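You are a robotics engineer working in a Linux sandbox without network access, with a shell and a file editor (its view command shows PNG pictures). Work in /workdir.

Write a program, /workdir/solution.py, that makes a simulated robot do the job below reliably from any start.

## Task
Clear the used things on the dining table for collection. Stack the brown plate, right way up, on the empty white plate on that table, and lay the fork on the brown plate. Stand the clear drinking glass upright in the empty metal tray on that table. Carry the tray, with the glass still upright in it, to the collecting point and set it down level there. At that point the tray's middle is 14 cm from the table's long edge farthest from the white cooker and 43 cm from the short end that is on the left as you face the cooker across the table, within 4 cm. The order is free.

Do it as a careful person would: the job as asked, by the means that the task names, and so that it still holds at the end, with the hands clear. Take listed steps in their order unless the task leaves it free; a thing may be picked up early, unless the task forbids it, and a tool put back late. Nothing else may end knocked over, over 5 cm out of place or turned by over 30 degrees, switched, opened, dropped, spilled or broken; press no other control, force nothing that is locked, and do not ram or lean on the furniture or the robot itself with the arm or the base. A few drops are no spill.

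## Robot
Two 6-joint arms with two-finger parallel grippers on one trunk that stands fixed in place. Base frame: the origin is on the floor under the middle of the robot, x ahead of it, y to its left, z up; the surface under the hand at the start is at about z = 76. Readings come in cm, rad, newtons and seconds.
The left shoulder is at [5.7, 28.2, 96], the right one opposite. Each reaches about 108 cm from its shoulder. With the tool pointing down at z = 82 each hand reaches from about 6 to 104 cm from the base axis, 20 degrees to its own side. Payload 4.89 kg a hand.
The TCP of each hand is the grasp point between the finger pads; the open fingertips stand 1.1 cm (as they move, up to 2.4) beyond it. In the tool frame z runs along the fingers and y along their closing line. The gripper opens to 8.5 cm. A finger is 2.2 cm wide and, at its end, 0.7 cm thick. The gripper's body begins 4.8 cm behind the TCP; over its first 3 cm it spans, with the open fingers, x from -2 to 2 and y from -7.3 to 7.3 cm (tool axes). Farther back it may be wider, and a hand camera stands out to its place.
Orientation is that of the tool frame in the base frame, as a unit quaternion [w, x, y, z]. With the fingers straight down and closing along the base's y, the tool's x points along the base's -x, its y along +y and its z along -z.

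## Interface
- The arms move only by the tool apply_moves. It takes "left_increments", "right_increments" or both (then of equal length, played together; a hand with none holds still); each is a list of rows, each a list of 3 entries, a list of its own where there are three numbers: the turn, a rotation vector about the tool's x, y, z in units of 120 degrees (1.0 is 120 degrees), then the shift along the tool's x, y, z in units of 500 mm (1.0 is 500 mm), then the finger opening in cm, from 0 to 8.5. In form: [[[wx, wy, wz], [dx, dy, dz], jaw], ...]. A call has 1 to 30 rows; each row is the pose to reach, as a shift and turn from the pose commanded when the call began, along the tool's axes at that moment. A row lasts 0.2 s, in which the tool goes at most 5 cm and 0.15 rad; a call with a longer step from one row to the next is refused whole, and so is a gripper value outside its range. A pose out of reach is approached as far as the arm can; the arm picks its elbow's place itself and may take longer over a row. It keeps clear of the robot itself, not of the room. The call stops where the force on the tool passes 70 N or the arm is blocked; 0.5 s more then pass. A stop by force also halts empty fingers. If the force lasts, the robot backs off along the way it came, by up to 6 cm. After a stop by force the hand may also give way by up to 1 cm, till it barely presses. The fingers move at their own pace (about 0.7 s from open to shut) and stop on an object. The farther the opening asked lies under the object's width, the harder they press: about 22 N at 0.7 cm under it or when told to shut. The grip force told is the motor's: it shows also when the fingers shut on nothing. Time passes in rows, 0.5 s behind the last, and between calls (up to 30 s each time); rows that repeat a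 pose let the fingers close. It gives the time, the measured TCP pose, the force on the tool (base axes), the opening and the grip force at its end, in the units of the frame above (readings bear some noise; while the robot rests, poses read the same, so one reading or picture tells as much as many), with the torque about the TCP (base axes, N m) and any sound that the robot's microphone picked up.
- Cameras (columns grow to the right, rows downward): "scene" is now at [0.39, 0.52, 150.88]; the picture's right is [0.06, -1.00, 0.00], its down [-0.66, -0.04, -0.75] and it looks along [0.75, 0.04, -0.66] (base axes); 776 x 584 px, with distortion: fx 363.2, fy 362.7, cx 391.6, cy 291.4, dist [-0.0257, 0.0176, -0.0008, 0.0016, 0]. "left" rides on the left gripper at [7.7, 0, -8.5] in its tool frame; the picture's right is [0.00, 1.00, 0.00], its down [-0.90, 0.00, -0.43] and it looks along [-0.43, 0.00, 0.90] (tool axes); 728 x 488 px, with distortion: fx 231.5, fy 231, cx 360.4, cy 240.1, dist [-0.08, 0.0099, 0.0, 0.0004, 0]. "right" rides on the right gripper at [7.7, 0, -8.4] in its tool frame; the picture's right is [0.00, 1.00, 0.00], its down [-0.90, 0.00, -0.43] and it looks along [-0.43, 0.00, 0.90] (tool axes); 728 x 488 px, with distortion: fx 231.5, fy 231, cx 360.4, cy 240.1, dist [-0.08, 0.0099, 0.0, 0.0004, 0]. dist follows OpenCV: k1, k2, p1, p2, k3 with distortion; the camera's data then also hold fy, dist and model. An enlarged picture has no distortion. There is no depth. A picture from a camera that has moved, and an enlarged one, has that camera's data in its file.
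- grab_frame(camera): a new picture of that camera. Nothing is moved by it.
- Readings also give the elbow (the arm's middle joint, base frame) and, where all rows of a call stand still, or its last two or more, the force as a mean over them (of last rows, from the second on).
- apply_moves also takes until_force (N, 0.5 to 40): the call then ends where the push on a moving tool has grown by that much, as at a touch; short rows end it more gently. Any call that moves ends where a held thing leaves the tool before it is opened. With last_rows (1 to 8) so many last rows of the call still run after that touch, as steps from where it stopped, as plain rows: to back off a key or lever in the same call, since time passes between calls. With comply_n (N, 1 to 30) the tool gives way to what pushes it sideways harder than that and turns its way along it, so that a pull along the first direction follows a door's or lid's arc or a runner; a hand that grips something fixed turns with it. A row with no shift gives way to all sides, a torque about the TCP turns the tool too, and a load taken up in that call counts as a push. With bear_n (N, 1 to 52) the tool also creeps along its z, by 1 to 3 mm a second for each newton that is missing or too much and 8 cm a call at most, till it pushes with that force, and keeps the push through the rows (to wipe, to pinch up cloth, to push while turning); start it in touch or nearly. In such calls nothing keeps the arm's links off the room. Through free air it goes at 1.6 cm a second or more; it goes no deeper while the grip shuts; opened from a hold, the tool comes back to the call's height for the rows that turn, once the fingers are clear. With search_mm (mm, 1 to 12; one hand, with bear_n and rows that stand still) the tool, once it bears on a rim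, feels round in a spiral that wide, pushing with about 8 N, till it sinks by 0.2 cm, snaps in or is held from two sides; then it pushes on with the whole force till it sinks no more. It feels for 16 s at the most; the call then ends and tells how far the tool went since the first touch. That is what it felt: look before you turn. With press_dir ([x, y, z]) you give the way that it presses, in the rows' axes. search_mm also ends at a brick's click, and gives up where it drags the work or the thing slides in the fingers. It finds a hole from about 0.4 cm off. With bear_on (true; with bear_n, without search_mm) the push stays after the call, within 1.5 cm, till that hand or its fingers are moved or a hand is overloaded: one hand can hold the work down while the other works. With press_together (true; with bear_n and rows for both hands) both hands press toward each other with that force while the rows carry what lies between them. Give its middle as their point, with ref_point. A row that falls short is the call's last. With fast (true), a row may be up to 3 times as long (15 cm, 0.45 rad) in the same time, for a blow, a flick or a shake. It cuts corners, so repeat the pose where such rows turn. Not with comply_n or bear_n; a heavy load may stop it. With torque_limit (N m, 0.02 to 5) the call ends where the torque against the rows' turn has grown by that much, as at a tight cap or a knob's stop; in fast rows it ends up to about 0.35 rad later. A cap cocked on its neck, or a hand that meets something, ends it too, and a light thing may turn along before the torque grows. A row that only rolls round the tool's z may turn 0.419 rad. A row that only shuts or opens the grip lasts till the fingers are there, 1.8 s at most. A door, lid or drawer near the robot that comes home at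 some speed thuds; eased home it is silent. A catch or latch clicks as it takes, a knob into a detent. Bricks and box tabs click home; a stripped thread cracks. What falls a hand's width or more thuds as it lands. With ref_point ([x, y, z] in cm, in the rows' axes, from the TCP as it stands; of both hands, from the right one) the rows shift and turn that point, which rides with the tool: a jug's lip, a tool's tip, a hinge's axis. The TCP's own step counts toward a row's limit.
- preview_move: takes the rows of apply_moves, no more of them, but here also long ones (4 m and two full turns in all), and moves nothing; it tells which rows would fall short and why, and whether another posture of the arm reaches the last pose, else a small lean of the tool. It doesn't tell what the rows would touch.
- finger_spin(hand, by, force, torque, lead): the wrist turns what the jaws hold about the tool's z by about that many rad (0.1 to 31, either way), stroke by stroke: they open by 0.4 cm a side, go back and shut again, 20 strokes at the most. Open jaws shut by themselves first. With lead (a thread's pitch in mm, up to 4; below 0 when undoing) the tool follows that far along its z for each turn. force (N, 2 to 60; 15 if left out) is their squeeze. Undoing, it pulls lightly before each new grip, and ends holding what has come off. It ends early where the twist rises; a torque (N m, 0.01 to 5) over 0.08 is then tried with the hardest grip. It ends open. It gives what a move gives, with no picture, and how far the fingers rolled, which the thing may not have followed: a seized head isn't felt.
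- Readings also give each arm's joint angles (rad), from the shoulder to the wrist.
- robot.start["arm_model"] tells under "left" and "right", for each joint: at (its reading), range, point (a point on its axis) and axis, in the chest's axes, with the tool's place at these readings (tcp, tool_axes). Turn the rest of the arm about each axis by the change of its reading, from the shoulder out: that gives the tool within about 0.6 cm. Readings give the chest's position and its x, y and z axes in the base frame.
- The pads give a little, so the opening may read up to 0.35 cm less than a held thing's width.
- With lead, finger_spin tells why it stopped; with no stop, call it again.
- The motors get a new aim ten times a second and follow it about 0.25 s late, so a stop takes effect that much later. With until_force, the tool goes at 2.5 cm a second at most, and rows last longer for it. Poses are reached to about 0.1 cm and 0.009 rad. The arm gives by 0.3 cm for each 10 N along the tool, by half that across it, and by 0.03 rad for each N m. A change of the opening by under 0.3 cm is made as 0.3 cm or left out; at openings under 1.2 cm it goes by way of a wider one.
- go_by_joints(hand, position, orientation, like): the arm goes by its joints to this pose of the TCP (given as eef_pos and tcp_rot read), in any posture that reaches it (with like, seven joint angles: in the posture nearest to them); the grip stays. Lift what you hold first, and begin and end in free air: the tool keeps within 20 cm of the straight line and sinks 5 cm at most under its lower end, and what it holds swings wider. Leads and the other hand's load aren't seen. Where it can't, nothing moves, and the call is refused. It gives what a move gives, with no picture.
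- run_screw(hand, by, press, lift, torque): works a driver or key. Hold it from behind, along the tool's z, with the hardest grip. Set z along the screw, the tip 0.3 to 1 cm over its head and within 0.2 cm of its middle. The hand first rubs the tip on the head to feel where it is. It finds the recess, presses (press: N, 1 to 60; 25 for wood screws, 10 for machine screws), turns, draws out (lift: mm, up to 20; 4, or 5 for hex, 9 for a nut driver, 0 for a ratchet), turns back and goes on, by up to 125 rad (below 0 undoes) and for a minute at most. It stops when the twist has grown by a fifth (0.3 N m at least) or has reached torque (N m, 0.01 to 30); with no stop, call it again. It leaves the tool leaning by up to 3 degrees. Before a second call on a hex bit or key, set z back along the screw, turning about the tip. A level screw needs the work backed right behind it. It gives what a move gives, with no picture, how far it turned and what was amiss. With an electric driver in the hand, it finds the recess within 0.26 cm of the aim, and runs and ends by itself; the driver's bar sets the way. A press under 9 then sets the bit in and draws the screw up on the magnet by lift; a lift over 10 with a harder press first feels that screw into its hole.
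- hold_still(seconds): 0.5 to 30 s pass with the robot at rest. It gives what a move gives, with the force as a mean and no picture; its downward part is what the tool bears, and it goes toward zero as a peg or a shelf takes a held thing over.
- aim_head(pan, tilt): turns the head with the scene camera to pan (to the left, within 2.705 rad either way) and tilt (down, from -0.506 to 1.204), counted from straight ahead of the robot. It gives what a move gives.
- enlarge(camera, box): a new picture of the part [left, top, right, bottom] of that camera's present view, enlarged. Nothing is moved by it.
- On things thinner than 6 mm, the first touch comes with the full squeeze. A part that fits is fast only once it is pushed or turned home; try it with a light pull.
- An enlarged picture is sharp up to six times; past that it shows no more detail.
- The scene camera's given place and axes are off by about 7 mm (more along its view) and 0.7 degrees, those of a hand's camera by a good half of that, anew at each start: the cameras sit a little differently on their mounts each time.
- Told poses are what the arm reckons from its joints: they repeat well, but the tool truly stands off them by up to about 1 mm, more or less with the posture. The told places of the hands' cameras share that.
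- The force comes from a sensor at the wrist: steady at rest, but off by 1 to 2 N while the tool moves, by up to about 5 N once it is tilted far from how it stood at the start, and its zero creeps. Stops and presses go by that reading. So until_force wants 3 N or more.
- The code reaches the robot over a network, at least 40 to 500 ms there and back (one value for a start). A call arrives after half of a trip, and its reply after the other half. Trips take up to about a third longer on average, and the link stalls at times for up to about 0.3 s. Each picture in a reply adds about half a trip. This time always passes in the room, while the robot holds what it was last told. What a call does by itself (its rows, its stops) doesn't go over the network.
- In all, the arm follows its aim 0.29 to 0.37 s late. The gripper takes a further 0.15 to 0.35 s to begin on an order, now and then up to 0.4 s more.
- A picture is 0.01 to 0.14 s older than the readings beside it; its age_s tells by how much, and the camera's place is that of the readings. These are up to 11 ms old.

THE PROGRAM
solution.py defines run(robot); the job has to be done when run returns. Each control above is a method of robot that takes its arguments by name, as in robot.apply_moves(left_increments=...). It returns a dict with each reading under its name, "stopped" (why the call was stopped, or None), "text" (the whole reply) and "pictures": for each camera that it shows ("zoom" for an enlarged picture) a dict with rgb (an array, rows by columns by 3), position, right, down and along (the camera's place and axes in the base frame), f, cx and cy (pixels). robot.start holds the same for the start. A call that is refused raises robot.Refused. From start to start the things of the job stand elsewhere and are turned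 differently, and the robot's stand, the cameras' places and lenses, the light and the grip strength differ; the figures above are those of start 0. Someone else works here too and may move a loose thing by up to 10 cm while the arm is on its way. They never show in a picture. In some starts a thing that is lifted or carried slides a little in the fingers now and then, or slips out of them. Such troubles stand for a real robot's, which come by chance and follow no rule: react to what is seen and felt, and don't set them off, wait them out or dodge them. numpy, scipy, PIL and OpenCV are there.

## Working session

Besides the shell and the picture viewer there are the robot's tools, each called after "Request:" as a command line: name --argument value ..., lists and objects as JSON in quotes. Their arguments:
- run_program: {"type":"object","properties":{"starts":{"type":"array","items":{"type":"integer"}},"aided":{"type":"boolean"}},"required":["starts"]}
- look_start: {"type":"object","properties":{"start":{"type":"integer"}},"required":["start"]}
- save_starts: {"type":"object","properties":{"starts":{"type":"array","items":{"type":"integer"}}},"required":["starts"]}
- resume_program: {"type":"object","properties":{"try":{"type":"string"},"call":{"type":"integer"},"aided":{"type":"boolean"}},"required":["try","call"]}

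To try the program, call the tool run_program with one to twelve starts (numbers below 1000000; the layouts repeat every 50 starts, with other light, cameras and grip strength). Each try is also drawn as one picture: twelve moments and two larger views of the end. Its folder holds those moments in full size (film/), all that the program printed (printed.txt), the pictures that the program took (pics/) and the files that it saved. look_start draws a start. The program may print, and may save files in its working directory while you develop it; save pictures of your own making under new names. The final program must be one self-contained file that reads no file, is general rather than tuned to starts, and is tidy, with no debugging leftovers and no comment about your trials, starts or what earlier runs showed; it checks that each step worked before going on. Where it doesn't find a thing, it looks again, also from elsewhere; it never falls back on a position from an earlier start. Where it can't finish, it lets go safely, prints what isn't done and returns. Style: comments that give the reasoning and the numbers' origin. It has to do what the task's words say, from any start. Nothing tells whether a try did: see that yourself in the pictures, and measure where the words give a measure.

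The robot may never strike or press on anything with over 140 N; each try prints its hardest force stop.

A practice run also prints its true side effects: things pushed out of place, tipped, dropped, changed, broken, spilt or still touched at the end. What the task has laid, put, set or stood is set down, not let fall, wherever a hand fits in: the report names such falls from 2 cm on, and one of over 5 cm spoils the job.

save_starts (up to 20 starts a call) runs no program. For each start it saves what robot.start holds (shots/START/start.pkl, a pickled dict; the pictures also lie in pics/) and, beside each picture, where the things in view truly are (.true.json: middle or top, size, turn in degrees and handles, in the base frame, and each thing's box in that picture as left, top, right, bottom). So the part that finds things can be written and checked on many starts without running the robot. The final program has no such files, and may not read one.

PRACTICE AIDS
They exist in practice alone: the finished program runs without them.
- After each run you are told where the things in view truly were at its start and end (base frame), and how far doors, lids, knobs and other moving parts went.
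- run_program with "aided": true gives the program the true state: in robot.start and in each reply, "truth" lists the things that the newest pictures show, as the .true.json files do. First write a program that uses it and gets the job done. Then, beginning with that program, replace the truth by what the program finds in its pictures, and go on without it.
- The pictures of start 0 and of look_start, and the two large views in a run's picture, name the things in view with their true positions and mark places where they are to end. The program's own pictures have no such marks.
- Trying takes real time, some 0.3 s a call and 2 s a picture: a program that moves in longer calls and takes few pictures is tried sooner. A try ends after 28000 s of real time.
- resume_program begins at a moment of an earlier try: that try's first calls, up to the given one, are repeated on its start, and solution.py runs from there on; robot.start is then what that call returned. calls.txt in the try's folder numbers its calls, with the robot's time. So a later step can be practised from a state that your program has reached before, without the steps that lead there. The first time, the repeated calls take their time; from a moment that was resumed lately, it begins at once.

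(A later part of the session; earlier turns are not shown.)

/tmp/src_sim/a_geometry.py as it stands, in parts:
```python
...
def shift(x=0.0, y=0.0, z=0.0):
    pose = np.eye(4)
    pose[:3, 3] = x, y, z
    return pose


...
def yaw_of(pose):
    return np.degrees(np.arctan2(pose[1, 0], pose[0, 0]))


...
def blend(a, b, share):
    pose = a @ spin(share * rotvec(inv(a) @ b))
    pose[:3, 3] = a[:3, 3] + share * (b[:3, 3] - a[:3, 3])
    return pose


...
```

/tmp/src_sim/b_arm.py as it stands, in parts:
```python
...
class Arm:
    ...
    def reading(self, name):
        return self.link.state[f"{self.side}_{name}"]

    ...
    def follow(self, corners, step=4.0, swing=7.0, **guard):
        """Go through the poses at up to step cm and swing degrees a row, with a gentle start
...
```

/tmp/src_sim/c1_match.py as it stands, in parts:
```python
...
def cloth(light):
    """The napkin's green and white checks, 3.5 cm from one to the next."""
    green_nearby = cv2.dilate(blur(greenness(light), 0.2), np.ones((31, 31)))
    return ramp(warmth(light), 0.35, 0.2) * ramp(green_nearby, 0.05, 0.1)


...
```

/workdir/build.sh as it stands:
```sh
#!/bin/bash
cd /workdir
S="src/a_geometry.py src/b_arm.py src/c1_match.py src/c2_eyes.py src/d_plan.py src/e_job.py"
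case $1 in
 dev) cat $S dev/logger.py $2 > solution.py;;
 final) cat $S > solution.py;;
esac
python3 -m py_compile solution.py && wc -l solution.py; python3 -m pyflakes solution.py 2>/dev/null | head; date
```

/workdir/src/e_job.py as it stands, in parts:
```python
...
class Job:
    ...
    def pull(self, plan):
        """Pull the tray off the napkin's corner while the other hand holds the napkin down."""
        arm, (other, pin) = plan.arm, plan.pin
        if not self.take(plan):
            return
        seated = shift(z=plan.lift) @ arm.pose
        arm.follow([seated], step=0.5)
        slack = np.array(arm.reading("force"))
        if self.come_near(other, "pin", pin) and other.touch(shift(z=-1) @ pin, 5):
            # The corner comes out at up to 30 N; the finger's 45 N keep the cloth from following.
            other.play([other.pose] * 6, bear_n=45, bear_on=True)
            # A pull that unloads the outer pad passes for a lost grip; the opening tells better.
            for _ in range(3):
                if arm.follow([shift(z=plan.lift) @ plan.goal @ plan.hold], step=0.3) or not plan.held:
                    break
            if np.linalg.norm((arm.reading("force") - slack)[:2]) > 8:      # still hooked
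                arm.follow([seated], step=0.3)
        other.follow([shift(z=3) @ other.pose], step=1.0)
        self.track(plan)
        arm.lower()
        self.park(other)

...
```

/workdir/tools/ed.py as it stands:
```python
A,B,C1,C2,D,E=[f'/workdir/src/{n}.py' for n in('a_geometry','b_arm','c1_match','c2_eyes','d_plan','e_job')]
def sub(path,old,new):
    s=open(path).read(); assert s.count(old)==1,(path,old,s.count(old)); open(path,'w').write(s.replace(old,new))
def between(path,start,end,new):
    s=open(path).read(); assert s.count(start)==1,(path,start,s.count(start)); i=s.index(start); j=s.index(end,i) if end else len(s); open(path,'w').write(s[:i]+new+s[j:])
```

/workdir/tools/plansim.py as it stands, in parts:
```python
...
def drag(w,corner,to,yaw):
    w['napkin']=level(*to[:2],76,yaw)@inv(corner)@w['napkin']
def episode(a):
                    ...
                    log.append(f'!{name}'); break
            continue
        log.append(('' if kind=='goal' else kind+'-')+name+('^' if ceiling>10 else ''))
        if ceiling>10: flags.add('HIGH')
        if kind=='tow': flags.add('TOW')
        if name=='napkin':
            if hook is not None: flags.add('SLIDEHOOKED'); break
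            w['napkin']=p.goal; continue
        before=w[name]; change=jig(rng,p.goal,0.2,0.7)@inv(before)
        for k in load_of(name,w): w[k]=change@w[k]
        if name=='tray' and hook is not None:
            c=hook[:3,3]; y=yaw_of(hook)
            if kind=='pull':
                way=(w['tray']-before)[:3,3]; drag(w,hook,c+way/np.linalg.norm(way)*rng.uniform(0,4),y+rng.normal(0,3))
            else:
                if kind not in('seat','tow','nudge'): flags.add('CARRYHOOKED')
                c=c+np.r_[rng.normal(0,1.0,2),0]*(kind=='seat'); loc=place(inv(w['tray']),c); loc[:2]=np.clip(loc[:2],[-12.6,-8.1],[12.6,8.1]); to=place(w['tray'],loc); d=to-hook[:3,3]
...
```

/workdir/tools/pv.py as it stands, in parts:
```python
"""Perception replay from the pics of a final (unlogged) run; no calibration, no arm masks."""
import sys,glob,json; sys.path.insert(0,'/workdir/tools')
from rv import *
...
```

```bash
cd /workdir; for f in dev/x{5,6,7,8,9,10,11}.py; do echo "=== $f"; tail -n 22 $f | cut -c1-200; done | head -170
```

```text
=== dev/x5.py
def run(robot):
    link,arms=resume(robot,'010_start11',8); L,R=arms
    tray=level(66.1,-27.3,76,-9)
    A=L
    grip=turn('z',270)@shift(0.3-9.5,0,TRAY_H-0.8)@leaning(8)@turn('z',-90)
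    tcp=tray@grip
    A.jaw=3.2; link.x={'tray':lambda:A.pose@inv(grip)}
    A.follow([shift(z=12)@tcp,tcp@shift(z=-5)]); A.follow([tcp],step=0.7,until_force=6); A.set_jaw(0)
    R.jaw=0.0
    pin=level(72,-46,76,80)@leaning(35)@turn('z',0)@shift(z=-2.4)
    for f in (0,90,180,270): print(R.solve(pin@turn('z',f)))
    pin=pin@turn('z',-90)
    R.follow([shift(z=5)@pin])
    print(R.touch(shift(z=-1)@pin,6), R.pose[:3,3], R.reading('force'))
    R.follow([shift(z=-0.5)@R.pose]); print(R.pose[:3,3],R.reading('force'))
    def at(pull,tilt,up=UP): return tray@shift(0,-9+pull,up)@turn('x',tilt)@shift(0,9,0)@grip
    return
    A.follow([at(2.5,0)],step=0.8); nap(link,f't00',arms)
    A.follow([at(3,TILT)],step=2,swing=5)
    for pull in (4,5,6,7,8,9,10,11):
        A.follow([at(pull,TILT)],step=0.8); nap(link,f'p{pull:02d}',arms)
UP=1.2;TILT=35
=== dev/x6.py
def run(robot):
    link,arms=resume(robot,'010_start11',8); L,R=arms
    tray=level(66.1,-27.3,76,-9)
    A=R
    grip=turn('z',270)@shift(0.3-9.5,0,TRAY_H-0.8)@leaning(8)@turn('z',-90)
    tcp=tray@grip
    A.jaw=3.2; link.x={'tray':lambda:A.pose@inv(grip)}
    A.follow([shift(z=12)@tcp,tcp@shift(z=-5)]); A.follow([tcp],step=0.7,until_force=6); A.set_jaw(0)
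    c=place(tray,(10,-9,0))
    def at(pull,tilt,yaw,up=2.0): return shift(*c)@turn('z',yaw)@shift(0,pull,up)@turn('x',tilt)@shift(-10,9,0)@grip
    A.follow([at(0,0,-9)],step=0.5)
    A.follow([at(3,0,-9)],step=0.8); nap(link,f't00',arms)
    A.follow([at(3,30,-20),at(3,60,-35),at(3,85,-45)],step=2,swing=5); nap(link,f't85',arms)
    for tilt in (95,105,115,125,135,145):
        p=at(3+(tilt-85)/10,tilt,-45,2+max(0,-4.5*np.cos(np.radians(tilt)))+max(0,tilt-115)/3)
        print(A.solve(p))
        A.follow([p],step=2,swing=5)
        nap(link,f't{tilt}',arms)
=== dev/x7.py
    tray=level(66.1,-27.3,76,-9)
    A=R
    grip=turn('z',270)@shift(0.3-9.5,0,TRAY_H-0.8)@leaning(8)@turn('z',-90)
    tcp=tray@grip
    A.jaw=3.2; link.x={'tray':lambda:A.pose@inv(grip)}
    A.follow([shift(z=12)@tcp,tcp@shift(z=-5)]); A.follow([tcp],step=0.7,until_force=6); A.set_jaw(0)
    A.follow([shift(z=1.2)@tcp],step=0.6)
    tray=tray@shift(1,4.0,0); tcp=tray@grip
    A.follow([shift(z=1.2)@tcp],step=1); A.touch(shift(z=-1)@tcp,4); A.set_jaw(3.2)
    link.x={'tray':lambda:tray}
    A.follow([shift(z=9)@tcp],step=2); nap(link,'a',arms)
    A.jaw=4.0
    p=tray@level(7.5,-12.5,0,90)@DOWN
    print(A.solve(p),A.solve(p@turn('z',180)))
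    if abs(A.solve(p)[5])>1.7: p=p@turn('z',180)
    A.follow([shift(z=10)@p,shift(z=3)@p]); print(A.touch(shift(z=1)@p,4),A.pose[:3,3])
    link.call('apply_moves',right_increments=A.rows([A.pose]*5),bear_n=8); print(A.pose[:3,3],A.reading('force'))
    A.jaw=0; link.call('apply_moves',right_increments=A.rows([A.pose]*8),bear_n=8); print(A.pose[:3,3],A.reading('force'),A.gap)
    nap(link,'b',arms)
    p=A.pose
    for z in (2,4,6,8,10):
        A.follow([shift(z=z)@p],step=0.7); nap(link,f'z{z:02d}',arms); print(A.gap)
=== dev/x8.py
def run(robot):
    link,arms=resume(robot,'010_start11',8); L,R=arms
    A=R; A.jaw=0
    p=level(75.3,-34.8,76.4+2.4,0)@DOWN
    A.follow([shift(z=10)@p,shift(z=1.5)@p])
    for f in (10,25,45):
        print(A.touch(shift(z=-1)@p,4),A.pose[:3,3])
        link.call('apply_moves',right_increments=A.rows([A.pose]*8),bear_n=f); print(A.pose[:3,3],A.reading('force'))
        nap(link,f'f{f}',arms)
        A.follow([shift(z=1.5)@p],step=1); nap(link,f'g{f}',arms)
=== dev/x9.py
def run(robot):
    link,arms=resume(robot,'010_start11',8); L,R=arms
    tray=level(66.1,-27.3,76,-9)
    A=L
    grip=turn('z',270)@shift(0.3-9.5,0,TRAY_H-0.8)@leaning(8)@turn('z',-90)@turn('y',LEAN)
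    tcp=tray@grip; print(tcp[:3,2],A.solve(tcp))
    A.jaw=3.2; link.x={'tray':lambda:A.pose@inv(grip)}
    A.follow([shift(z=12)@tcp,tcp@shift(z=-5)]); A.follow([tcp],step=0.7,until_force=6); A.set_jaw(0)
    c=level(75.3,-34.8,76,N-90)
    seat=c@shift(0,8.3,0)
    A.follow([shift(z=1.2)@tcp],step=0.6)
    A.follow([shift(z=1.2)@seat@grip],step=1.5,swing=4); nap(link,'seat',arms)
    R.jaw=0.0
    pin=c@shift(0,-D,2.4)@DOWN
    R.follow([shift(z=8)@pin]); R.follow([shift(z=1)@pin],step=2)
    R.touch(shift(z=-1)@pin,5)
    link.call('apply_moves',right_increments=R.rows([R.pose]*6),bear_n=F,bear_on=True); print(R.pose[:3,3],R.reading('force'))
    nap(link,'pin',arms)
    for pull in (1,2,3,4,5,6,7):
        A.follow([seat@shift(0,pull,1.2)@grip],step=0.5); nap(link,f'p{pull}',arms)
    R.follow([shift(z=5)@R.pose],step=1); nap(link,'end',arms)
LEAN=-25;N=70;D=6;F=45
=== dev/x10.py
    link.x={'tray':lambda:A.pose@inv(grip)}
    c=level(76.2,-35.1,76,70-90)
    seat=A.pose@inv(grip)
    seat=shift(z=UP-1.2)@seat
    A.follow([seat@grip],step=0.5)
    R.jaw=JAW
    pin=c@shift(S,-D,fingertip(JAW))@turn('z',ROLL)@DOWN
    R.follow([shift(z=8)@pin]); R.follow([shift(z=1)@pin],step=2)
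    R.touch(shift(z=-1)@pin,5)
    if PINCH:
        R.jaw=0; link.call('apply_moves',right_increments=R.rows([R.pose]*8),bear_n=10)
    link.call('apply_moves',right_increments=R.rows([R.pose]*6),bear_n=F,bear_on=True); print(R.pose[:3,3],R.reading('force'),R.gap)
    nap(link,'pin',arms)
    top=0
    for pull in np.arange(1,9,0.5):
        A.follow([seat@shift(0,pull,0)@grip],step=0.5)
        f=np.linalg.norm(np.add(A.reading('force'),[-1,0.5,2.5])); print(pull,round(f),end=' | ')
        top=max(top,f)
        if top>12 and f<4: break
    print(R.pose[:3,3]); nap(link,'pop',arms)
    R.set_jaw(JAW); R.follow([shift(z=5)@R.pose],step=1); nap(link,'end',arms)
D=7;S=0;F=30;JAW=2.5;ROLL=0;UP=0.3;PINCH=True
=== dev/x11.py
    link.x={'tray':lambda:A.pose@inv(grip)}
    c=level(76.2,-35.1,76,70-90)
    seat=A.pose@inv(grip)
    seat=shift(z=UP-1.2)@seat
    A.follow([seat@grip],step=0.5)
    R.jaw=0
    pin=c@shift(S,-D,2.4)@DOWN
    R.follow([shift(z=8)@pin]); R.follow([shift(z=1)@pin],step=2)
    R.touch(shift(z=-1)@pin,5)
    link.call('apply_moves',right_increments=R.rows([R.pose]*6),bear_n=F,bear_on=True); print(R.pose[:3,3],R.reading('force'),R.gap)
    ok=A.follow([seat@shift(0,6,0)@grip],step=0.3); print(ok,A.reading('force'))
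    R.follow([shift(z=7)@R.pose],step=1); nap(link,'end',arms)
    def napkin():
        t=[t for t in link.state['truth'] if 'napkin' in t['name']][0]; c=np.array(t['own_corners']); d=c[3]+c[2]-c[0]-c[1]
        return level(*t['centre'][:2],76,np.degrees(np.arctan2(d[1],d[0])))
    home=level(65.2,-48.1,76,6.3); now=napkin(); print(yaw_of(now))
    R.jaw=4.0; g=shift(z=fingertip(4.0))@DOWN
    R.follow([shift(z=4)@now@g,shift(z=1)@now@g],step=2); R.touch(shift(z=-1)@now@g,4)
    p0=R.pose; p1=home@inv(now)@p0
    link.call('apply_moves',right_increments=R.rows([p0]*2+[blend(p0,p1,s) for s in np.linspace(0,1,10)]+[p1]),bear_n=5); print(R.pose[:3,3],R.reading('force'))
    R.follow([shift(z=6)@R.pose],step=1); nap(link,'back',arms); print(yaw_of(napkin()))
D=6;S=0.8;F=45;UP=0.3
```

```bash
cd /workdir; python3 - <<'E'
import sys; sys.path.insert(0,'/workdir/tools')
from ed import *
sub(E,'''            if np.linalg.norm((arm.reading("force") - slack)[:2]) > 8:      # still hooked
                arm.follow([seated], step=0.3)
''','''            if np.linalg.norm((arm.reading("force") - slack)[:2]) > 8:
                # Still hooked. About half the way is stretch; going back farther rumples the cloth.
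                arm.follow([blend(seated, arm.pose, 0.55)], step=0.3)
''')
P='/workdir/tools/plansim.py'
sub(P,"""        before=w[name]; change""","""        if kind=='pull' and seed>=200 and hook is not None and (j.attempts['pull','tray']==1 or rng.random()<0.4):
            d=(p.goal-w['tray'])[:3,3]; d/=np.linalg.norm(d); w['tray']=shift(*d*3.6)@w['tray']; drag(w,hook,hook[:3,3]+d*rng.uniform(3.2,4.2),yaw_of(hook)+rng.normal(0,4)); log[-1]+='(stuck)'; continue
        before=w[name]; change""")
E
timeout 570 python3 tools/plansim.py src 200 202
```

```text
49 [1, 2, 4, 5, 8, 11, 13, 17, 21, 23, 25, 26, 27, 28, 30, 33, 34, 35, 39, 40, 42, 43, 45, 49]
 1/200 TOW          | !brown brown !fork fork aside-glass seat-tray pull-tray(stuck) pull-tray(stuck) tow-tray seat-tray pull-tray glass tray napkin | 36s
 2/200              | brown fork !glass aside-glass seat-tray pull-tray(stuck) pull-tray glass tray napkin | 34s
 4/200              | brown !fork !fork fork seat-tray pull-tray(stuck) pull-tray(stuck) seat-tray aside-glass pull-tray glass tray napkin | 15s
 5/200              | !brown brown !fork fork aside-glass seat-tray pull-tray(stuck) pull-tray glass tray napkin | 29s
 8/200              | brown !fork fork aside-glass !tray seat-tray pull-tray(stuck) pull-tray(stuck) pull-tray glass tray napkin | 26s
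11/200              | brown !fork !fork fork seat-tray pull-tray(stuck) pull-tray(stuck) pull-tray glass tray napkin | 11s
13/200              | !brown brown fork seat-tray !tray seat-tray pull-tray(stuck) pull-tray glass tray napkin | 12s
17/200              | brown fork !tray !tray aside-glass seat-tray pull-tray(stuck) pull-tray glass tray napkin | 25s
21/200              | brown !fork fork !glass aside-glass seat-tray pull-tray(stuck) pull-tray glass tray napkin | 37s
23/200              | brown !fork !fork fork seat-tray pull-tray(stuck) aside-glass pull-tray glass tray napkin | 15s
25/200              | brown fork !tray seat-tray pull-tray(stuck) pull-tray glass tray napkin | 11s
26/200              | brown fork !tray seat-tray seat-tray pull-tray(stuck) aside-glass pull-tray glass tray napkin | 20s
27/200              | brown aside-glass !fork !fork fork pull-tray(stuck) pull-tray glass tray napkin | 24s
28/200 TOW          | brown fork !glass !glass aside-glass seat-tray tow-tray seat-tray pull-tray(stuck) pull-tray(stuck) seat-tray pull-tray glass tray napkin | 53s
30/200              | brown fork !tray seat-tray pull-tray(stuck) pull-tray(stuck) aside-glass pull-tray glass tray napkin | 17s
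33/200              | !brown brown fork !tray seat-tray pull-tray(stuck) seat-tray pull-tray glass tray napkin | 14s
34/200              | brown !fork fork !glass aside-glass seat-tray pull-tray(stuck) seat-tray pull-tray glass tray napkin | 39s
35/200 TOW          | !brown brown fork !tray seat-tray pull-tray(stuck) pull-tray(stuck) tow-tray seat-tray aside-glass seat-tray pull-tray glass tray napkin | 32s
39/200              | brown fork !tray seat-tray !tray seat-tray pull-tray glass tray napkin | 14s
40/200              | brown !fork fork seat-tray !tray seat-tray pull-tray(stuck) seat-tray pull-tray glass tray napkin | 15s
42/200              | !brown brown aside-glass fork !tray seat-tray pull-tray(stuck) pull-tray glass tray napkin | 36s
43/200              | brown !fork !fork aside-glass fork seat-tray pull-tray(stuck) pull-tray(stuck) pull-tray glass tray napkin | 20s
45/200              | brown !fork fork !glass aside-glass pull-tray(stuck) seat-tray seat-tray pull-tray glass tray napkin | 27s
49/200 TOW          | brown !fork !fork fork aside-glass seat-tray pull-tray(stuck) seat-tray pull-tray(stuck) seat-tray seat-tray tow-tray seat-tray pull-tray glass tray napkin | 36s
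 1/201              | brown !fork fork aside-glass seat-tray pull-tray(stuck) pull-tray glass tray napkin | 21s
 2/201              | brown fork aside-glass !tray seat-tray pull-tray(stuck) pull-tray glass tray napkin | 20s
 4/201              | !brown !brown brown fork seat-tray pull-tray(stuck) pull-tray glass tray napkin | 9s
 5/201              | !brown brown fork !glass aside-glass seat-tray pull-tray(stuck) pull-tray glass tray napkin | 37s
 8/201              | brown fork aside-glass !tray seat-tray pull-tray(stuck) seat-tray seat-tray pull-tray glass tray napkin | 25s
11/201              | brown fork !tray !tray seat-tray pull-tray glass tray napkin | 10s
13/201              | brown fork seat-tray !tray seat-tray pull-tray glass tray napkin | 10s
17/201 TOW          | !brown !brown brown fork seat-tray pull-tray(stuck) tow-tray aside-glass seat-tray pull-tray glass tray napkin | 27s
21/201              | !brown brown fork aside-glass seat-tray pull-tray(stuck) pull-tray glass tray napkin | 22s
23/201              | !brown brown fork !tray seat-tray seat-tray seat-tray pull-tray(stuck) aside-glass pull-tray glass tray napkin | 20s
25/201              | !brown brown fork seat-tray !tray seat-tray pull-tray(stuck) pull-tray glass tray napkin | 12s
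26/201              | brown fork !tray aside-glass !tray seat-tray pull-tray(stuck) pull-tray(stuck) pull-tray glass tray napkin | 22s
27/201              | brown aside-glass fork !tray !tray seat-tray pull-tray(stuck) pull-tray(stuck) pull-tray(stuck) pull-tray glass tray napkin | 27s
28/201              | brown !fork !fork fork aside-glass seat-tray pull-tray(stuck) seat-tray pull-tray glass tray napkin | 23s
30/201              | brown fork !tray !tray seat-tray pull-tray(stuck) pull-tray glass tray napkin | 14s
33/201              | !brown brown fork !tray seat-tray pull-tray(stuck) aside-glass pull-tray(stuck) pull-tray glass tray napkin | 16s
34/201              | brown !fork !fork fork aside-glass seat-tray pull-tray(stuck) seat-tray pull-tray glass tray napkin | 26s
35/201              | brown !fork fork seat-tray !tray seat-tray seat-tray pull-tray(stuck) pull-tray(stuck) seat-tray seat-tray pull-tray glass tray napkin | 21s
39/201 TOW          | !brown !brown brown fork seat-tray pull-tray(stuck) seat-tray pull-tray(stuck) tow-tray aside-glass seat-tray pull-tray glass tray napkin | 30s
40/201              | !brown brown fork !tray seat-tray pull-tray(stuck) pull-tray glass tray napkin | 13s
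42/201              | brown aside-glass !fork !tray seat-tray fork pull-tray(stuck) seat-tray pull-tray(stuck) pull-tray glass tray napkin | 33s
43/201              | !brown brown fork aside-glass seat-tray seat-tray pull-tray(stuck) pull-tray glass tray napkin | 21s
45/201              | !brown brown fork !glass pull-tray(stuck) pull-tray glass tray napkin | 15s
49/201 TOW          | !brown brown fork !glass seat-tray seat-tray aside-glass pull-tray(stuck) seat-tray pull-tray(stuck) tow-tray seat-tray pull-tray glass tray napkin | 35s
```

```bash
cd /workdir; pgrep -fa plansim | head -2; ./build.sh dev
```

```text
1641 solution.py
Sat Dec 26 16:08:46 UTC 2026
```

Request:
run_program --starts '[527,542,577,592,545,533,513,543,549,521,534,528]' --aided true

```text
start 527: the program ran to its end; ended at 398 s after 154 calls; force stops 0; side effects: none; picture: runs/059_start527/film.png
truly, at the start (base frame, cm): plate middle [65.0, 21.0, 77.4], turned -90.0 degrees; plate middle [91.0, 31.0, 77.4], turned -90.0 degrees; fork middle [78.2, -4.3, 76.4], turned 5.0 degrees; glass middle [81.0, 3.4, 80.7], turned -159.0 degrees; baking tin middle [75.8, -20.7, 78.3], turned 163.0 degrees; dinner place top [70.0, 35.0, 76.0], turned -90.0 degrees
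truly, at the end (base frame, cm): plate middle [90.6, 31.1, 78.3], turned -78.0 degrees; plate middle [91.1, 31.1, 77.4], turned -91.0 degrees; fork middle [90.4, 31.1, 79.2], turned 0.0 degrees; glass middle [66.8, 26.6, 81.1], turned -53.0 degrees; baking tin middle [66.8, 26.6, 78.2], turned -90.0 degrees; dinner place top [70.0, 35.0, 76.0], turned -90.0 degrees; green napkin middle [71.6, -41.4, 76.1], its own corners [[58.0, -30.6, 76.1], [61.0, -54.3, 76.1], [84.9, -51.2, 76.1], [80.8, -30.2, 78.2]], 100% lying open
truly, parts that move: egg box lid turns from 0 (shut) to 150 (open) degrees: -0 at the start, -0 to -0 on the way, -0 at the end
Done.

start 542: the program ran to its end; ended at 464 s after 192 calls; force stops 0; side effects: none; picture: runs/059_start542/film.png
truly, at the start (base frame, cm): plate middle [55.0, 16.0, 77.4], turned -90.0 degrees; plate middle [81.0, 26.0, 77.4], turned -90.0 degrees; fork middle [65.1, -9.8, 76.4], turned -6.0 degrees; glass middle [69.0, -2.8, 80.7], turned 90.0 degrees; baking tin middle [58.6, -27.5, 78.3], turned -6.0 degrees; dinner place top [60.0, 30.0, 76.0], turned -90.0 degrees; mug middle [80.8, 42.5, 80.6], turned -60.0 degrees
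truly, at the end (base frame, cm): plate middle [80.9, 26.2, 78.3], turned -64.0 degrees; plate middle [81.0, 26.0, 77.4], turned -90.0 degrees; fork middle [80.6, 26.2, 79.3], turned -15.0 degrees; glass middle [57.2, 22.0, 81.1], turned 104.0 degrees; baking tin middle [57.3, 21.9, 78.2], turned 90.0 degrees; dinner place top [60.0, 30.0, 76.0], turned -90.0 degrees; green napkin middle [60.4, -48.1, 76.1], its own corners [[46.7, -37.4, 76.1], [49.7, -61.1, 76.1], [73.6, -58.0, 76.1], [70.0, -35.6, 76.6]], 100% lying open; mug middle [80.8, 42.5, 80.6], turned -60.0 degrees
truly, parts that move: egg box lid turns from 0 (shut) to 150 (open) degrees: -0 at the start, -0 to -0 on the way, -0 at the end
Done.

start 577: the program ran to its end; ended at 361 s after 155 calls; force stops 0; side effects: none; picture: runs/059_start577/film.png
truly, at the start (base frame, cm): plate middle [65.0, 21.0, 77.4], turned -90.0 degrees; plate middle [91.0, 31.0, 77.4], turned -90.0 degrees; fork middle [78.2, -4.3, 76.4], turned 5.0 degrees; glass middle [81.0, 3.4, 80.7], turned -159.0 degrees; baking tin middle [75.8, -20.7, 78.3], turned 163.0 degrees; dinner place top [70.0, 35.0, 76.0], turned -90.0 degrees; green napkin middle [70.2, -43.1, 76.1], its own corners [[56.3, -32.5, 76.1], [59.2, -56.2, 76.1], [83.2, -53.5, 76.1], [80.3, -29.8, 76.6]], 100% lying open
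truly, at the end (base frame, cm): plate middle [90.7, 31.1, 78.3], turned -75.0 degrees; plate middle [91.0, 31.0, 77.4], turned -90.0 degrees; fork middle [90.5, 31.0, 79.2], turned 0.0 degrees; glass middle [66.9, 26.8, 81.1], turned -54.0 degrees; baking tin middle [67.0, 26.6, 78.2], turned -90.0 degrees; dinner place top [70.0, 35.0, 76.0], turned -90.0 degrees; green napkin middle [71.6, -41.8, 76.1], its own corners [[58.2, -30.9, 76.1], [60.8, -54.6, 76.1], [84.7, -51.7, 76.1], [81.4, -29.6, 76.6]], 100% lying open
truly, parts that move: egg box lid turns from 0 (shut) to 150 (open) degrees: -0 at the start, -0 to -0 on the way, -0 at the end
Done.

start 592: the program ran to its end; ended at 468 s after 198 calls; force stops 0; side effects: none; picture: runs/059_start592/film.png
truly, at the start (base frame, cm): plate middle [55.0, 16.0, 77.4], turned -90.0 degrees; plate middle [81.0, 26.0, 77.4], turned -90.0 degrees; fork middle [65.1, -9.8, 76.4], turned -6.0 degrees; glass middle [69.0, -2.8, 80.7], turned 90.0 degrees; baking tin middle [58.6, -27.5, 78.3], turned -6.0 degrees; dinner place top [60.0, 30.0, 76.0], turned -90.0 degrees; mug middle [80.8, 42.5, 80.6], turned -60.0 degrees; green napkin middle [60.2, -48.1, 76.1], its own corners [[46.3, -37.4, 76.1], [49.2, -61.2, 76.1], [73.2, -58.5, 76.1], [70.3, -34.8, 76.6]], 100% lying open
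truly, at the end (base frame, cm): plate middle [81.0, 26.1, 78.3], turned -64.0 degrees; plate middle [81.0, 26.0, 77.4], turned -90.0 degrees; fork middle [80.9, 26.1, 79.3], turned 0.0 degrees; glass middle [57.6, 21.9, 81.1], turned 95.0 degrees; baking tin middle [57.6, 21.7, 78.2], turned 90.0 degrees; dinner place top [60.0, 30.0, 76.0], turned -90.0 degrees; green napkin middle [59.9, -48.2, 76.1], its own corners [[46.2, -37.7, 76.1], [49.5, -61.4, 76.1], [73.3, -57.5, 76.1], [69.6, -35.6, 76.6]], 100% lying open; mug middle [80.8, 42.5, 80.6], turned -60.0 degrees
Done.

start 545: the program ran to its end; ended at 764 s after 272 calls; force stops 0; side effects: none; picture: runs/059_start545/film.png
truly, at the start (base frame, cm): plate middle [65.2, 20.8, 77.4], turned -89.0 degrees; plate middle [91.0, 26.0, 77.4], turned -90.0 degrees; fork middle [69.0, -1.1, 76.4], turned -90.0 degrees; glass middle [80.0, -2.9, 80.7], turned 139.0 degrees; baking tin middle [78.5, -27.3, 78.3], turned -23.0 degrees; dinner place top [70.0, 30.0, 76.0], turned -90.0 degrees; green napkin middle [70.2, -48.1, 76.1], its own corners [[56.3, -37.5, 76.1], [59.2, -61.2, 76.1], [83.2, -58.5, 76.1], [80.3, -34.8, 76.6]], 100% lying open
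truly, at the end (base frame, cm): plate middle [90.6, 26.0, 78.3], turned -79.0 degrees; plate middle [91.0, 26.0, 77.4], turned -90.0 degrees; fork middle [90.5, 25.8, 79.3], turned -60.0 degrees; glass middle [67.0, 21.6, 81.1], turned 73.0 degrees; baking tin middle [67.1, 21.6, 78.2], turned -90.0 degrees; dinner place top [70.0, 30.0, 76.0], turned -90.0 degrees; green napkin middle [69.5, -48.9, 76.4], its own corners [[57.1, -37.1, 76.1], [59.3, -60.9, 76.1], [82.9, -57.5, 77.0], [75.5, -38.5, 76.1]], 91% lying open
Done.

start 533: the program ran to its end; ended at 393 s after 176 calls; force stops 0; side effects: none; picture: runs/059_start533/film.png
truly, at the start (base frame, cm): plate middle [65.8, 23.9, 77.4], turned 174.0 degrees; plate middle [91.0, 26.0, 77.4], turned -90.0 degrees; fork middle [70.7, 0.9, 76.4], turned 174.0 degrees; glass middle [90.4, -0.9, 80.7], turned -167.0 degrees; baking tin middle [75.6, -24.0, 78.3], turned 106.0 degrees; dinner place top [70.0, 30.0, 76.0], turned -90.0 degrees; mug middle [90.8, 42.5, 80.6], turned -60.0 degrees
truly, at the end (base frame, cm): plate middle [90.7, 25.8, 78.3], turned 171.0 degrees; plate middle [91.0, 26.0, 77.4], turned -90.0 degrees; fork middle [90.6, 25.9, 79.2], turned 165.0 degrees; glass middle [67.5, 22.0, 81.1], turned 110.0 degrees; baking tin middle [66.8, 22.0, 78.2], turned 89.0 degrees; dinner place top [70.0, 30.0, 76.0], turned -90.0 degrees; green napkin middle [70.3, -48.2, 76.1], its own corners [[56.5, -37.6, 76.1], [59.6, -61.3, 76.1], [83.5, -57.7, 76.1], [80.0, -35.3, 76.6]], 100% lying open
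truly, parts that move: egg box lid turns from 0 (shut) to 150 (open) degrees: -0 at the start, -0 to -0 on the way, -0 at the end
Done.

start 513: the program ran to its end; ended at 366 s after 163 calls; force stops 0; side effects: none; picture: runs/059_start513/film.png
truly, at the start (base frame, cm): plate middle [64.8, 4.9, 77.4], turned -168.0 degrees; plate middle [91.0, 21.0, 77.4], turned -90.0 degrees; fork middle [81.6, -11.2, 76.4], turned 6.0 degrees; glass middle [92.5, 1.8, 80.7], turned -78.0 degrees; baking tin middle [82.4, -32.4, 78.3], turned -89.0 degrees; dinner place top [70.0, 25.0, 76.0], turned -90.0 degrees; green napkin middle [70.2, -53.1, 76.1], its own corners [[56.3, -42.5, 76.1], [59.2, -66.2, 76.1], [83.2, -63.5, 76.1], [80.3, -39.8, 76.6]], 100% lying open
truly, at the end (base frame, cm): plate middle [90.8, 21.3, 78.3], turned -153.0 degrees; plate middle [91.0, 20.9, 77.4], turned -89.0 degrees; fork middle [90.5, 21.3, 79.3], turned 0.0 degrees; glass middle [66.9, 17.1, 81.1], turned -67.0 degrees; baking tin middle [67.1, 17.3, 78.2], turned -91.0 degrees; dinner place top [70.0, 25.0, 76.0], turned -90.0 degrees; green napkin middle [70.2, -53.1, 76.1], its own corners [[56.6, -42.3, 76.1], [59.4, -66.0, 76.1], [83.3, -62.9, 76.1], [80.0, -40.6, 76.4]], 100% lying open
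truly, parts that move: egg box lid turns from 0 (shut) to 150 (open) degrees: -0 at the start, -0 to -0 on the way, -0 at the end
Done.

start 543: the program ran to its end; ended at 429 s after 183 calls; force stops 0; side effects: none; picture: runs/059_start543/film.png
truly, at the start (base frame, cm): plate middle [61.9, 9.5, 77.4], turned 97.0 degrees; plate middle [91.0, 21.0, 77.4], turned -90.0 degrees; fork middle [67.0, -8.2, 76.4], turned 167.0 degrees; glass middle [88.8, -7.9, 80.7], turned -156.0 degrees; baking tin middle [72.0, -37.8, 78.3], turned -161.0 degrees; dinner place top [70.0, 25.0, 76.0], turned -90.0 degrees; green napkin middle [70.2, -53.1, 76.1], its own corners [[56.3, -42.5, 76.1], [59.2, -66.2, 76.1], [83.2, -63.5, 76.1], [80.3, -39.8, 76.6]], 100% lying open
truly, at the end (base frame, cm): plate middle [90.7, 21.0, 78.3], turned 109.0 degrees; plate middle [91.0, 21.0, 77.4], turned -90.0 degrees; fork middle [90.9, 21.1, 79.3], turned 165.0 degrees; glass middle [66.9, 16.9, 81.1], turned -143.0 degrees; baking tin middle [66.9, 16.9, 78.2], turned -90.0 degrees; dinner place top [70.0, 25.0, 76.0], turned -90.0 degrees; green napkin middle [70.1, -53.1, 76.1], its own corners [[56.6, -42.3, 76.1], [59.4, -66.0, 76.1], [83.3, -62.8, 76.1], [80.0, -40.3, 76.6]], 100% lying open
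truly, parts that move: egg box lid turns from 0 (shut) to 150 (open) degrees: -0 at the start, -0 to -0 on the way, -0 at the end
Done.

start 549: the program ran to its end; ended at 432 s after 183 calls; force stops 0; side effects: none; picture: runs/059_start549/film.png
truly, at the start (base frame, cm): plate middle [60.0, 11.0, 77.4], turned -90.0 degrees; plate middle [86.0, 21.0, 77.4], turned -90.0 degrees; fork middle [67.7, -9.6, 76.4], turned -126.0 degrees; glass middle [89.0, -16.7, 80.7], turned -97.0 degrees; baking tin middle [75.1, -34.7, 78.3], turned -176.0 degrees; dinner place top [65.0, 25.0, 76.0], turned -90.0 degrees; green napkin middle [65.2, -53.1, 76.1], its own corners [[51.3, -42.4, 76.1], [54.2, -66.2, 76.1], [78.2, -63.5, 76.1], [75.3, -39.8, 76.6]], 100% lying open; mug middle [85.8, 37.5, 80.6], turned -60.0 degrees; bowl middle [94.0, -55.0, 79.1], turned -90.0 degrees; milk jug middle [106.1, -35.1, 83.5], turned -120.0 degrees
truly, at the end (base frame, cm): plate middle [85.6, 21.0, 78.3], turned -62.0 degrees; plate middle [86.0, 21.0, 77.4], turned -90.0 degrees; fork middle [85.2, 20.9, 79.2], turned -135.0 degrees; glass middle [62.4, 16.9, 81.1], turned -83.0 degrees; baking tin middle [62.3, 16.9, 78.2], turned -90.0 degrees; dinner place top [65.0, 25.0, 76.0], turned -90.0 degrees; green napkin middle [65.3, -53.2, 76.1], its own corners [[51.8, -42.3, 76.1], [54.4, -66.0, 76.1], [78.4, -63.2, 76.1], [74.2, -40.6, 77.1]], 100% lying open; mug middle [85.8, 37.5, 80.6], turned -60.0 degrees
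truly, parts that move: egg box lid turns from 0 (shut) to 150 (open) degrees: -0 at the start, -0 to -0 on the way, -0 at the end
Done.

start 521: the program ran to its end; ended at 435 s after 186 calls; force stops 0; side effects: none; picture: runs/059_start521/film.png
truly, at the start (base frame, cm): plate middle [62.4, 20.0, 77.4], turned 177.0 degrees; plate middle [86.0, 26.0, 77.4], turned -90.0 degrees; fork middle [76.3, 0.3, 76.4], turned 11.0 degrees; glass middle [80.6, -8.0, 80.7], turned -76.0 degrees; baking tin middle [75.0, -28.4, 78.3], turned -176.0 degrees; dinner place top [65.0, 30.0, 76.0], turned -90.0 degrees; green napkin middle [65.2, -48.1, 76.1], its own corners [[51.3, -37.4, 76.1], [54.2, -61.2, 76.1], [78.2, -58.5, 76.1], [75.3, -34.8, 76.6]], 100% lying open; bowl middle [94.0, -50.0, 79.1], turned -90.0 degrees
truly, at the end (base frame, cm): plate middle [85.8, 26.2, 78.3], turned -167.0 degrees; plate middle [86.0, 26.0, 77.4], turned -90.0 degrees; fork middle [84.3, 25.4, 79.1], turned 15.0 degrees; glass middle [62.1, 21.9, 81.1], turned -58.0 degrees; baking tin middle [62.2, 21.7, 78.2], turned -90.0 degrees; dinner place top [65.0, 30.0, 76.0], turned -90.0 degrees; green napkin middle [65.0, -48.3, 76.1], its own corners [[51.4, -37.9, 76.1], [54.6, -61.6, 76.1], [78.5, -57.6, 76.1], [74.3, -35.6, 76.6]], 100% lying open; mug middle [85.8, 42.5, 80.6], turned -60.0 degrees
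Done.

start 534: the program ran to its end; ended at 573 s after 216 calls; force stops 0; side effects: none; picture: runs/059_start534/film.png
truly, at the start (base frame, cm): plate middle [64.5, 23.7, 77.4], turned -108.0 degrees; plate middle [91.0, 26.0, 77.4], turned -90.0 degrees; fork middle [69.0, -1.1, 76.4], turned -90.0 degrees; glass middle [76.9, -6.0, 80.7], turned 33.0 degrees; baking tin middle [69.4, -33.3, 78.3], turned 174.0 degrees; dinner place top [70.0, 30.0, 76.0], turned -90.0 degrees; green napkin middle [70.2, -48.1, 76.1], its own corners [[56.3, -37.5, 76.1], [59.2, -61.2, 76.1], [83.2, -58.5, 76.1], [80.3, -34.8, 76.6]], 100% lying open; bowl middle [99.0, -50.0, 79.1], turned -90.0 degrees
truly, at the end (base frame, cm): plate middle [90.6, 26.2, 78.3], turned -95.0 degrees; plate middle [91.0, 26.0, 77.4], turned -90.0 degrees; fork middle [90.6, 25.9, 79.3], turned -45.0 degrees; glass middle [66.9, 21.7, 81.1], turned 48.0 degrees; baking tin middle [66.8, 21.9, 78.2], turned -91.0 degrees; dinner place top [70.0, 30.0, 76.0], turned -90.0 degrees; green napkin middle [70.1, -48.2, 76.1], its own corners [[56.8, -37.3, 76.1], [59.2, -61.0, 76.1], [83.1, -58.2, 76.1], [79.7, -35.7, 76.5]], 100% lying open
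truly, parts that move: egg box lid turns from 0 (shut) to 150 (open) degrees: -0 at the start, -0 to -0 on the way, -0 at the end
Done.

start 528: the program ran to its end; ended at 413 s after 183 calls; force stops 0; side effects: none; picture: runs/059_start528/film.png
truly, at the start (base frame, cm): plate middle [63.2, 17.4, 77.4], turned -156.0 degrees; plate middle [91.0, 21.0, 77.4], turned -90.0 degrees; fork middle [72.1, -7.9, 76.4], turned 18.0 degrees; glass middle [87.4, -8.3, 80.7], turned -115.0 degrees; baking tin middle [81.5, -32.7, 78.3], turned -173.0 degrees; dinner place top [70.0, 25.0, 76.0], turned -90.0 degrees; mug middle [90.8, 37.5, 80.6], turned -60.0 degrees
truly, at the end (base frame, cm): plate middle [90.7, 21.2, 78.3], turned -137.0 degrees; plate middle [91.1, 21.0, 77.4], turned -91.0 degrees; fork middle [91.3, 21.2, 79.3], turned 15.0 degrees; glass middle [66.4, 16.8, 81.1], turned -101.0 degrees; baking tin middle [66.7, 17.2, 78.2], turned -91.0 degrees; dinner place top [70.0, 25.0, 76.0], turned -90.0 degrees; green napkin middle [70.2, -53.3, 76.1], its own corners [[56.7, -42.5, 76.1], [59.5, -66.2, 76.1], [83.4, -63.0, 76.1], [80.4, -41.0, 76.3]], 100% lying open
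truly, parts that move: egg box lid turns from 0 (shut) to 150 (open) degrees: -0 at the start, -0 to -0 on the way, -0 at the end
Done.
```

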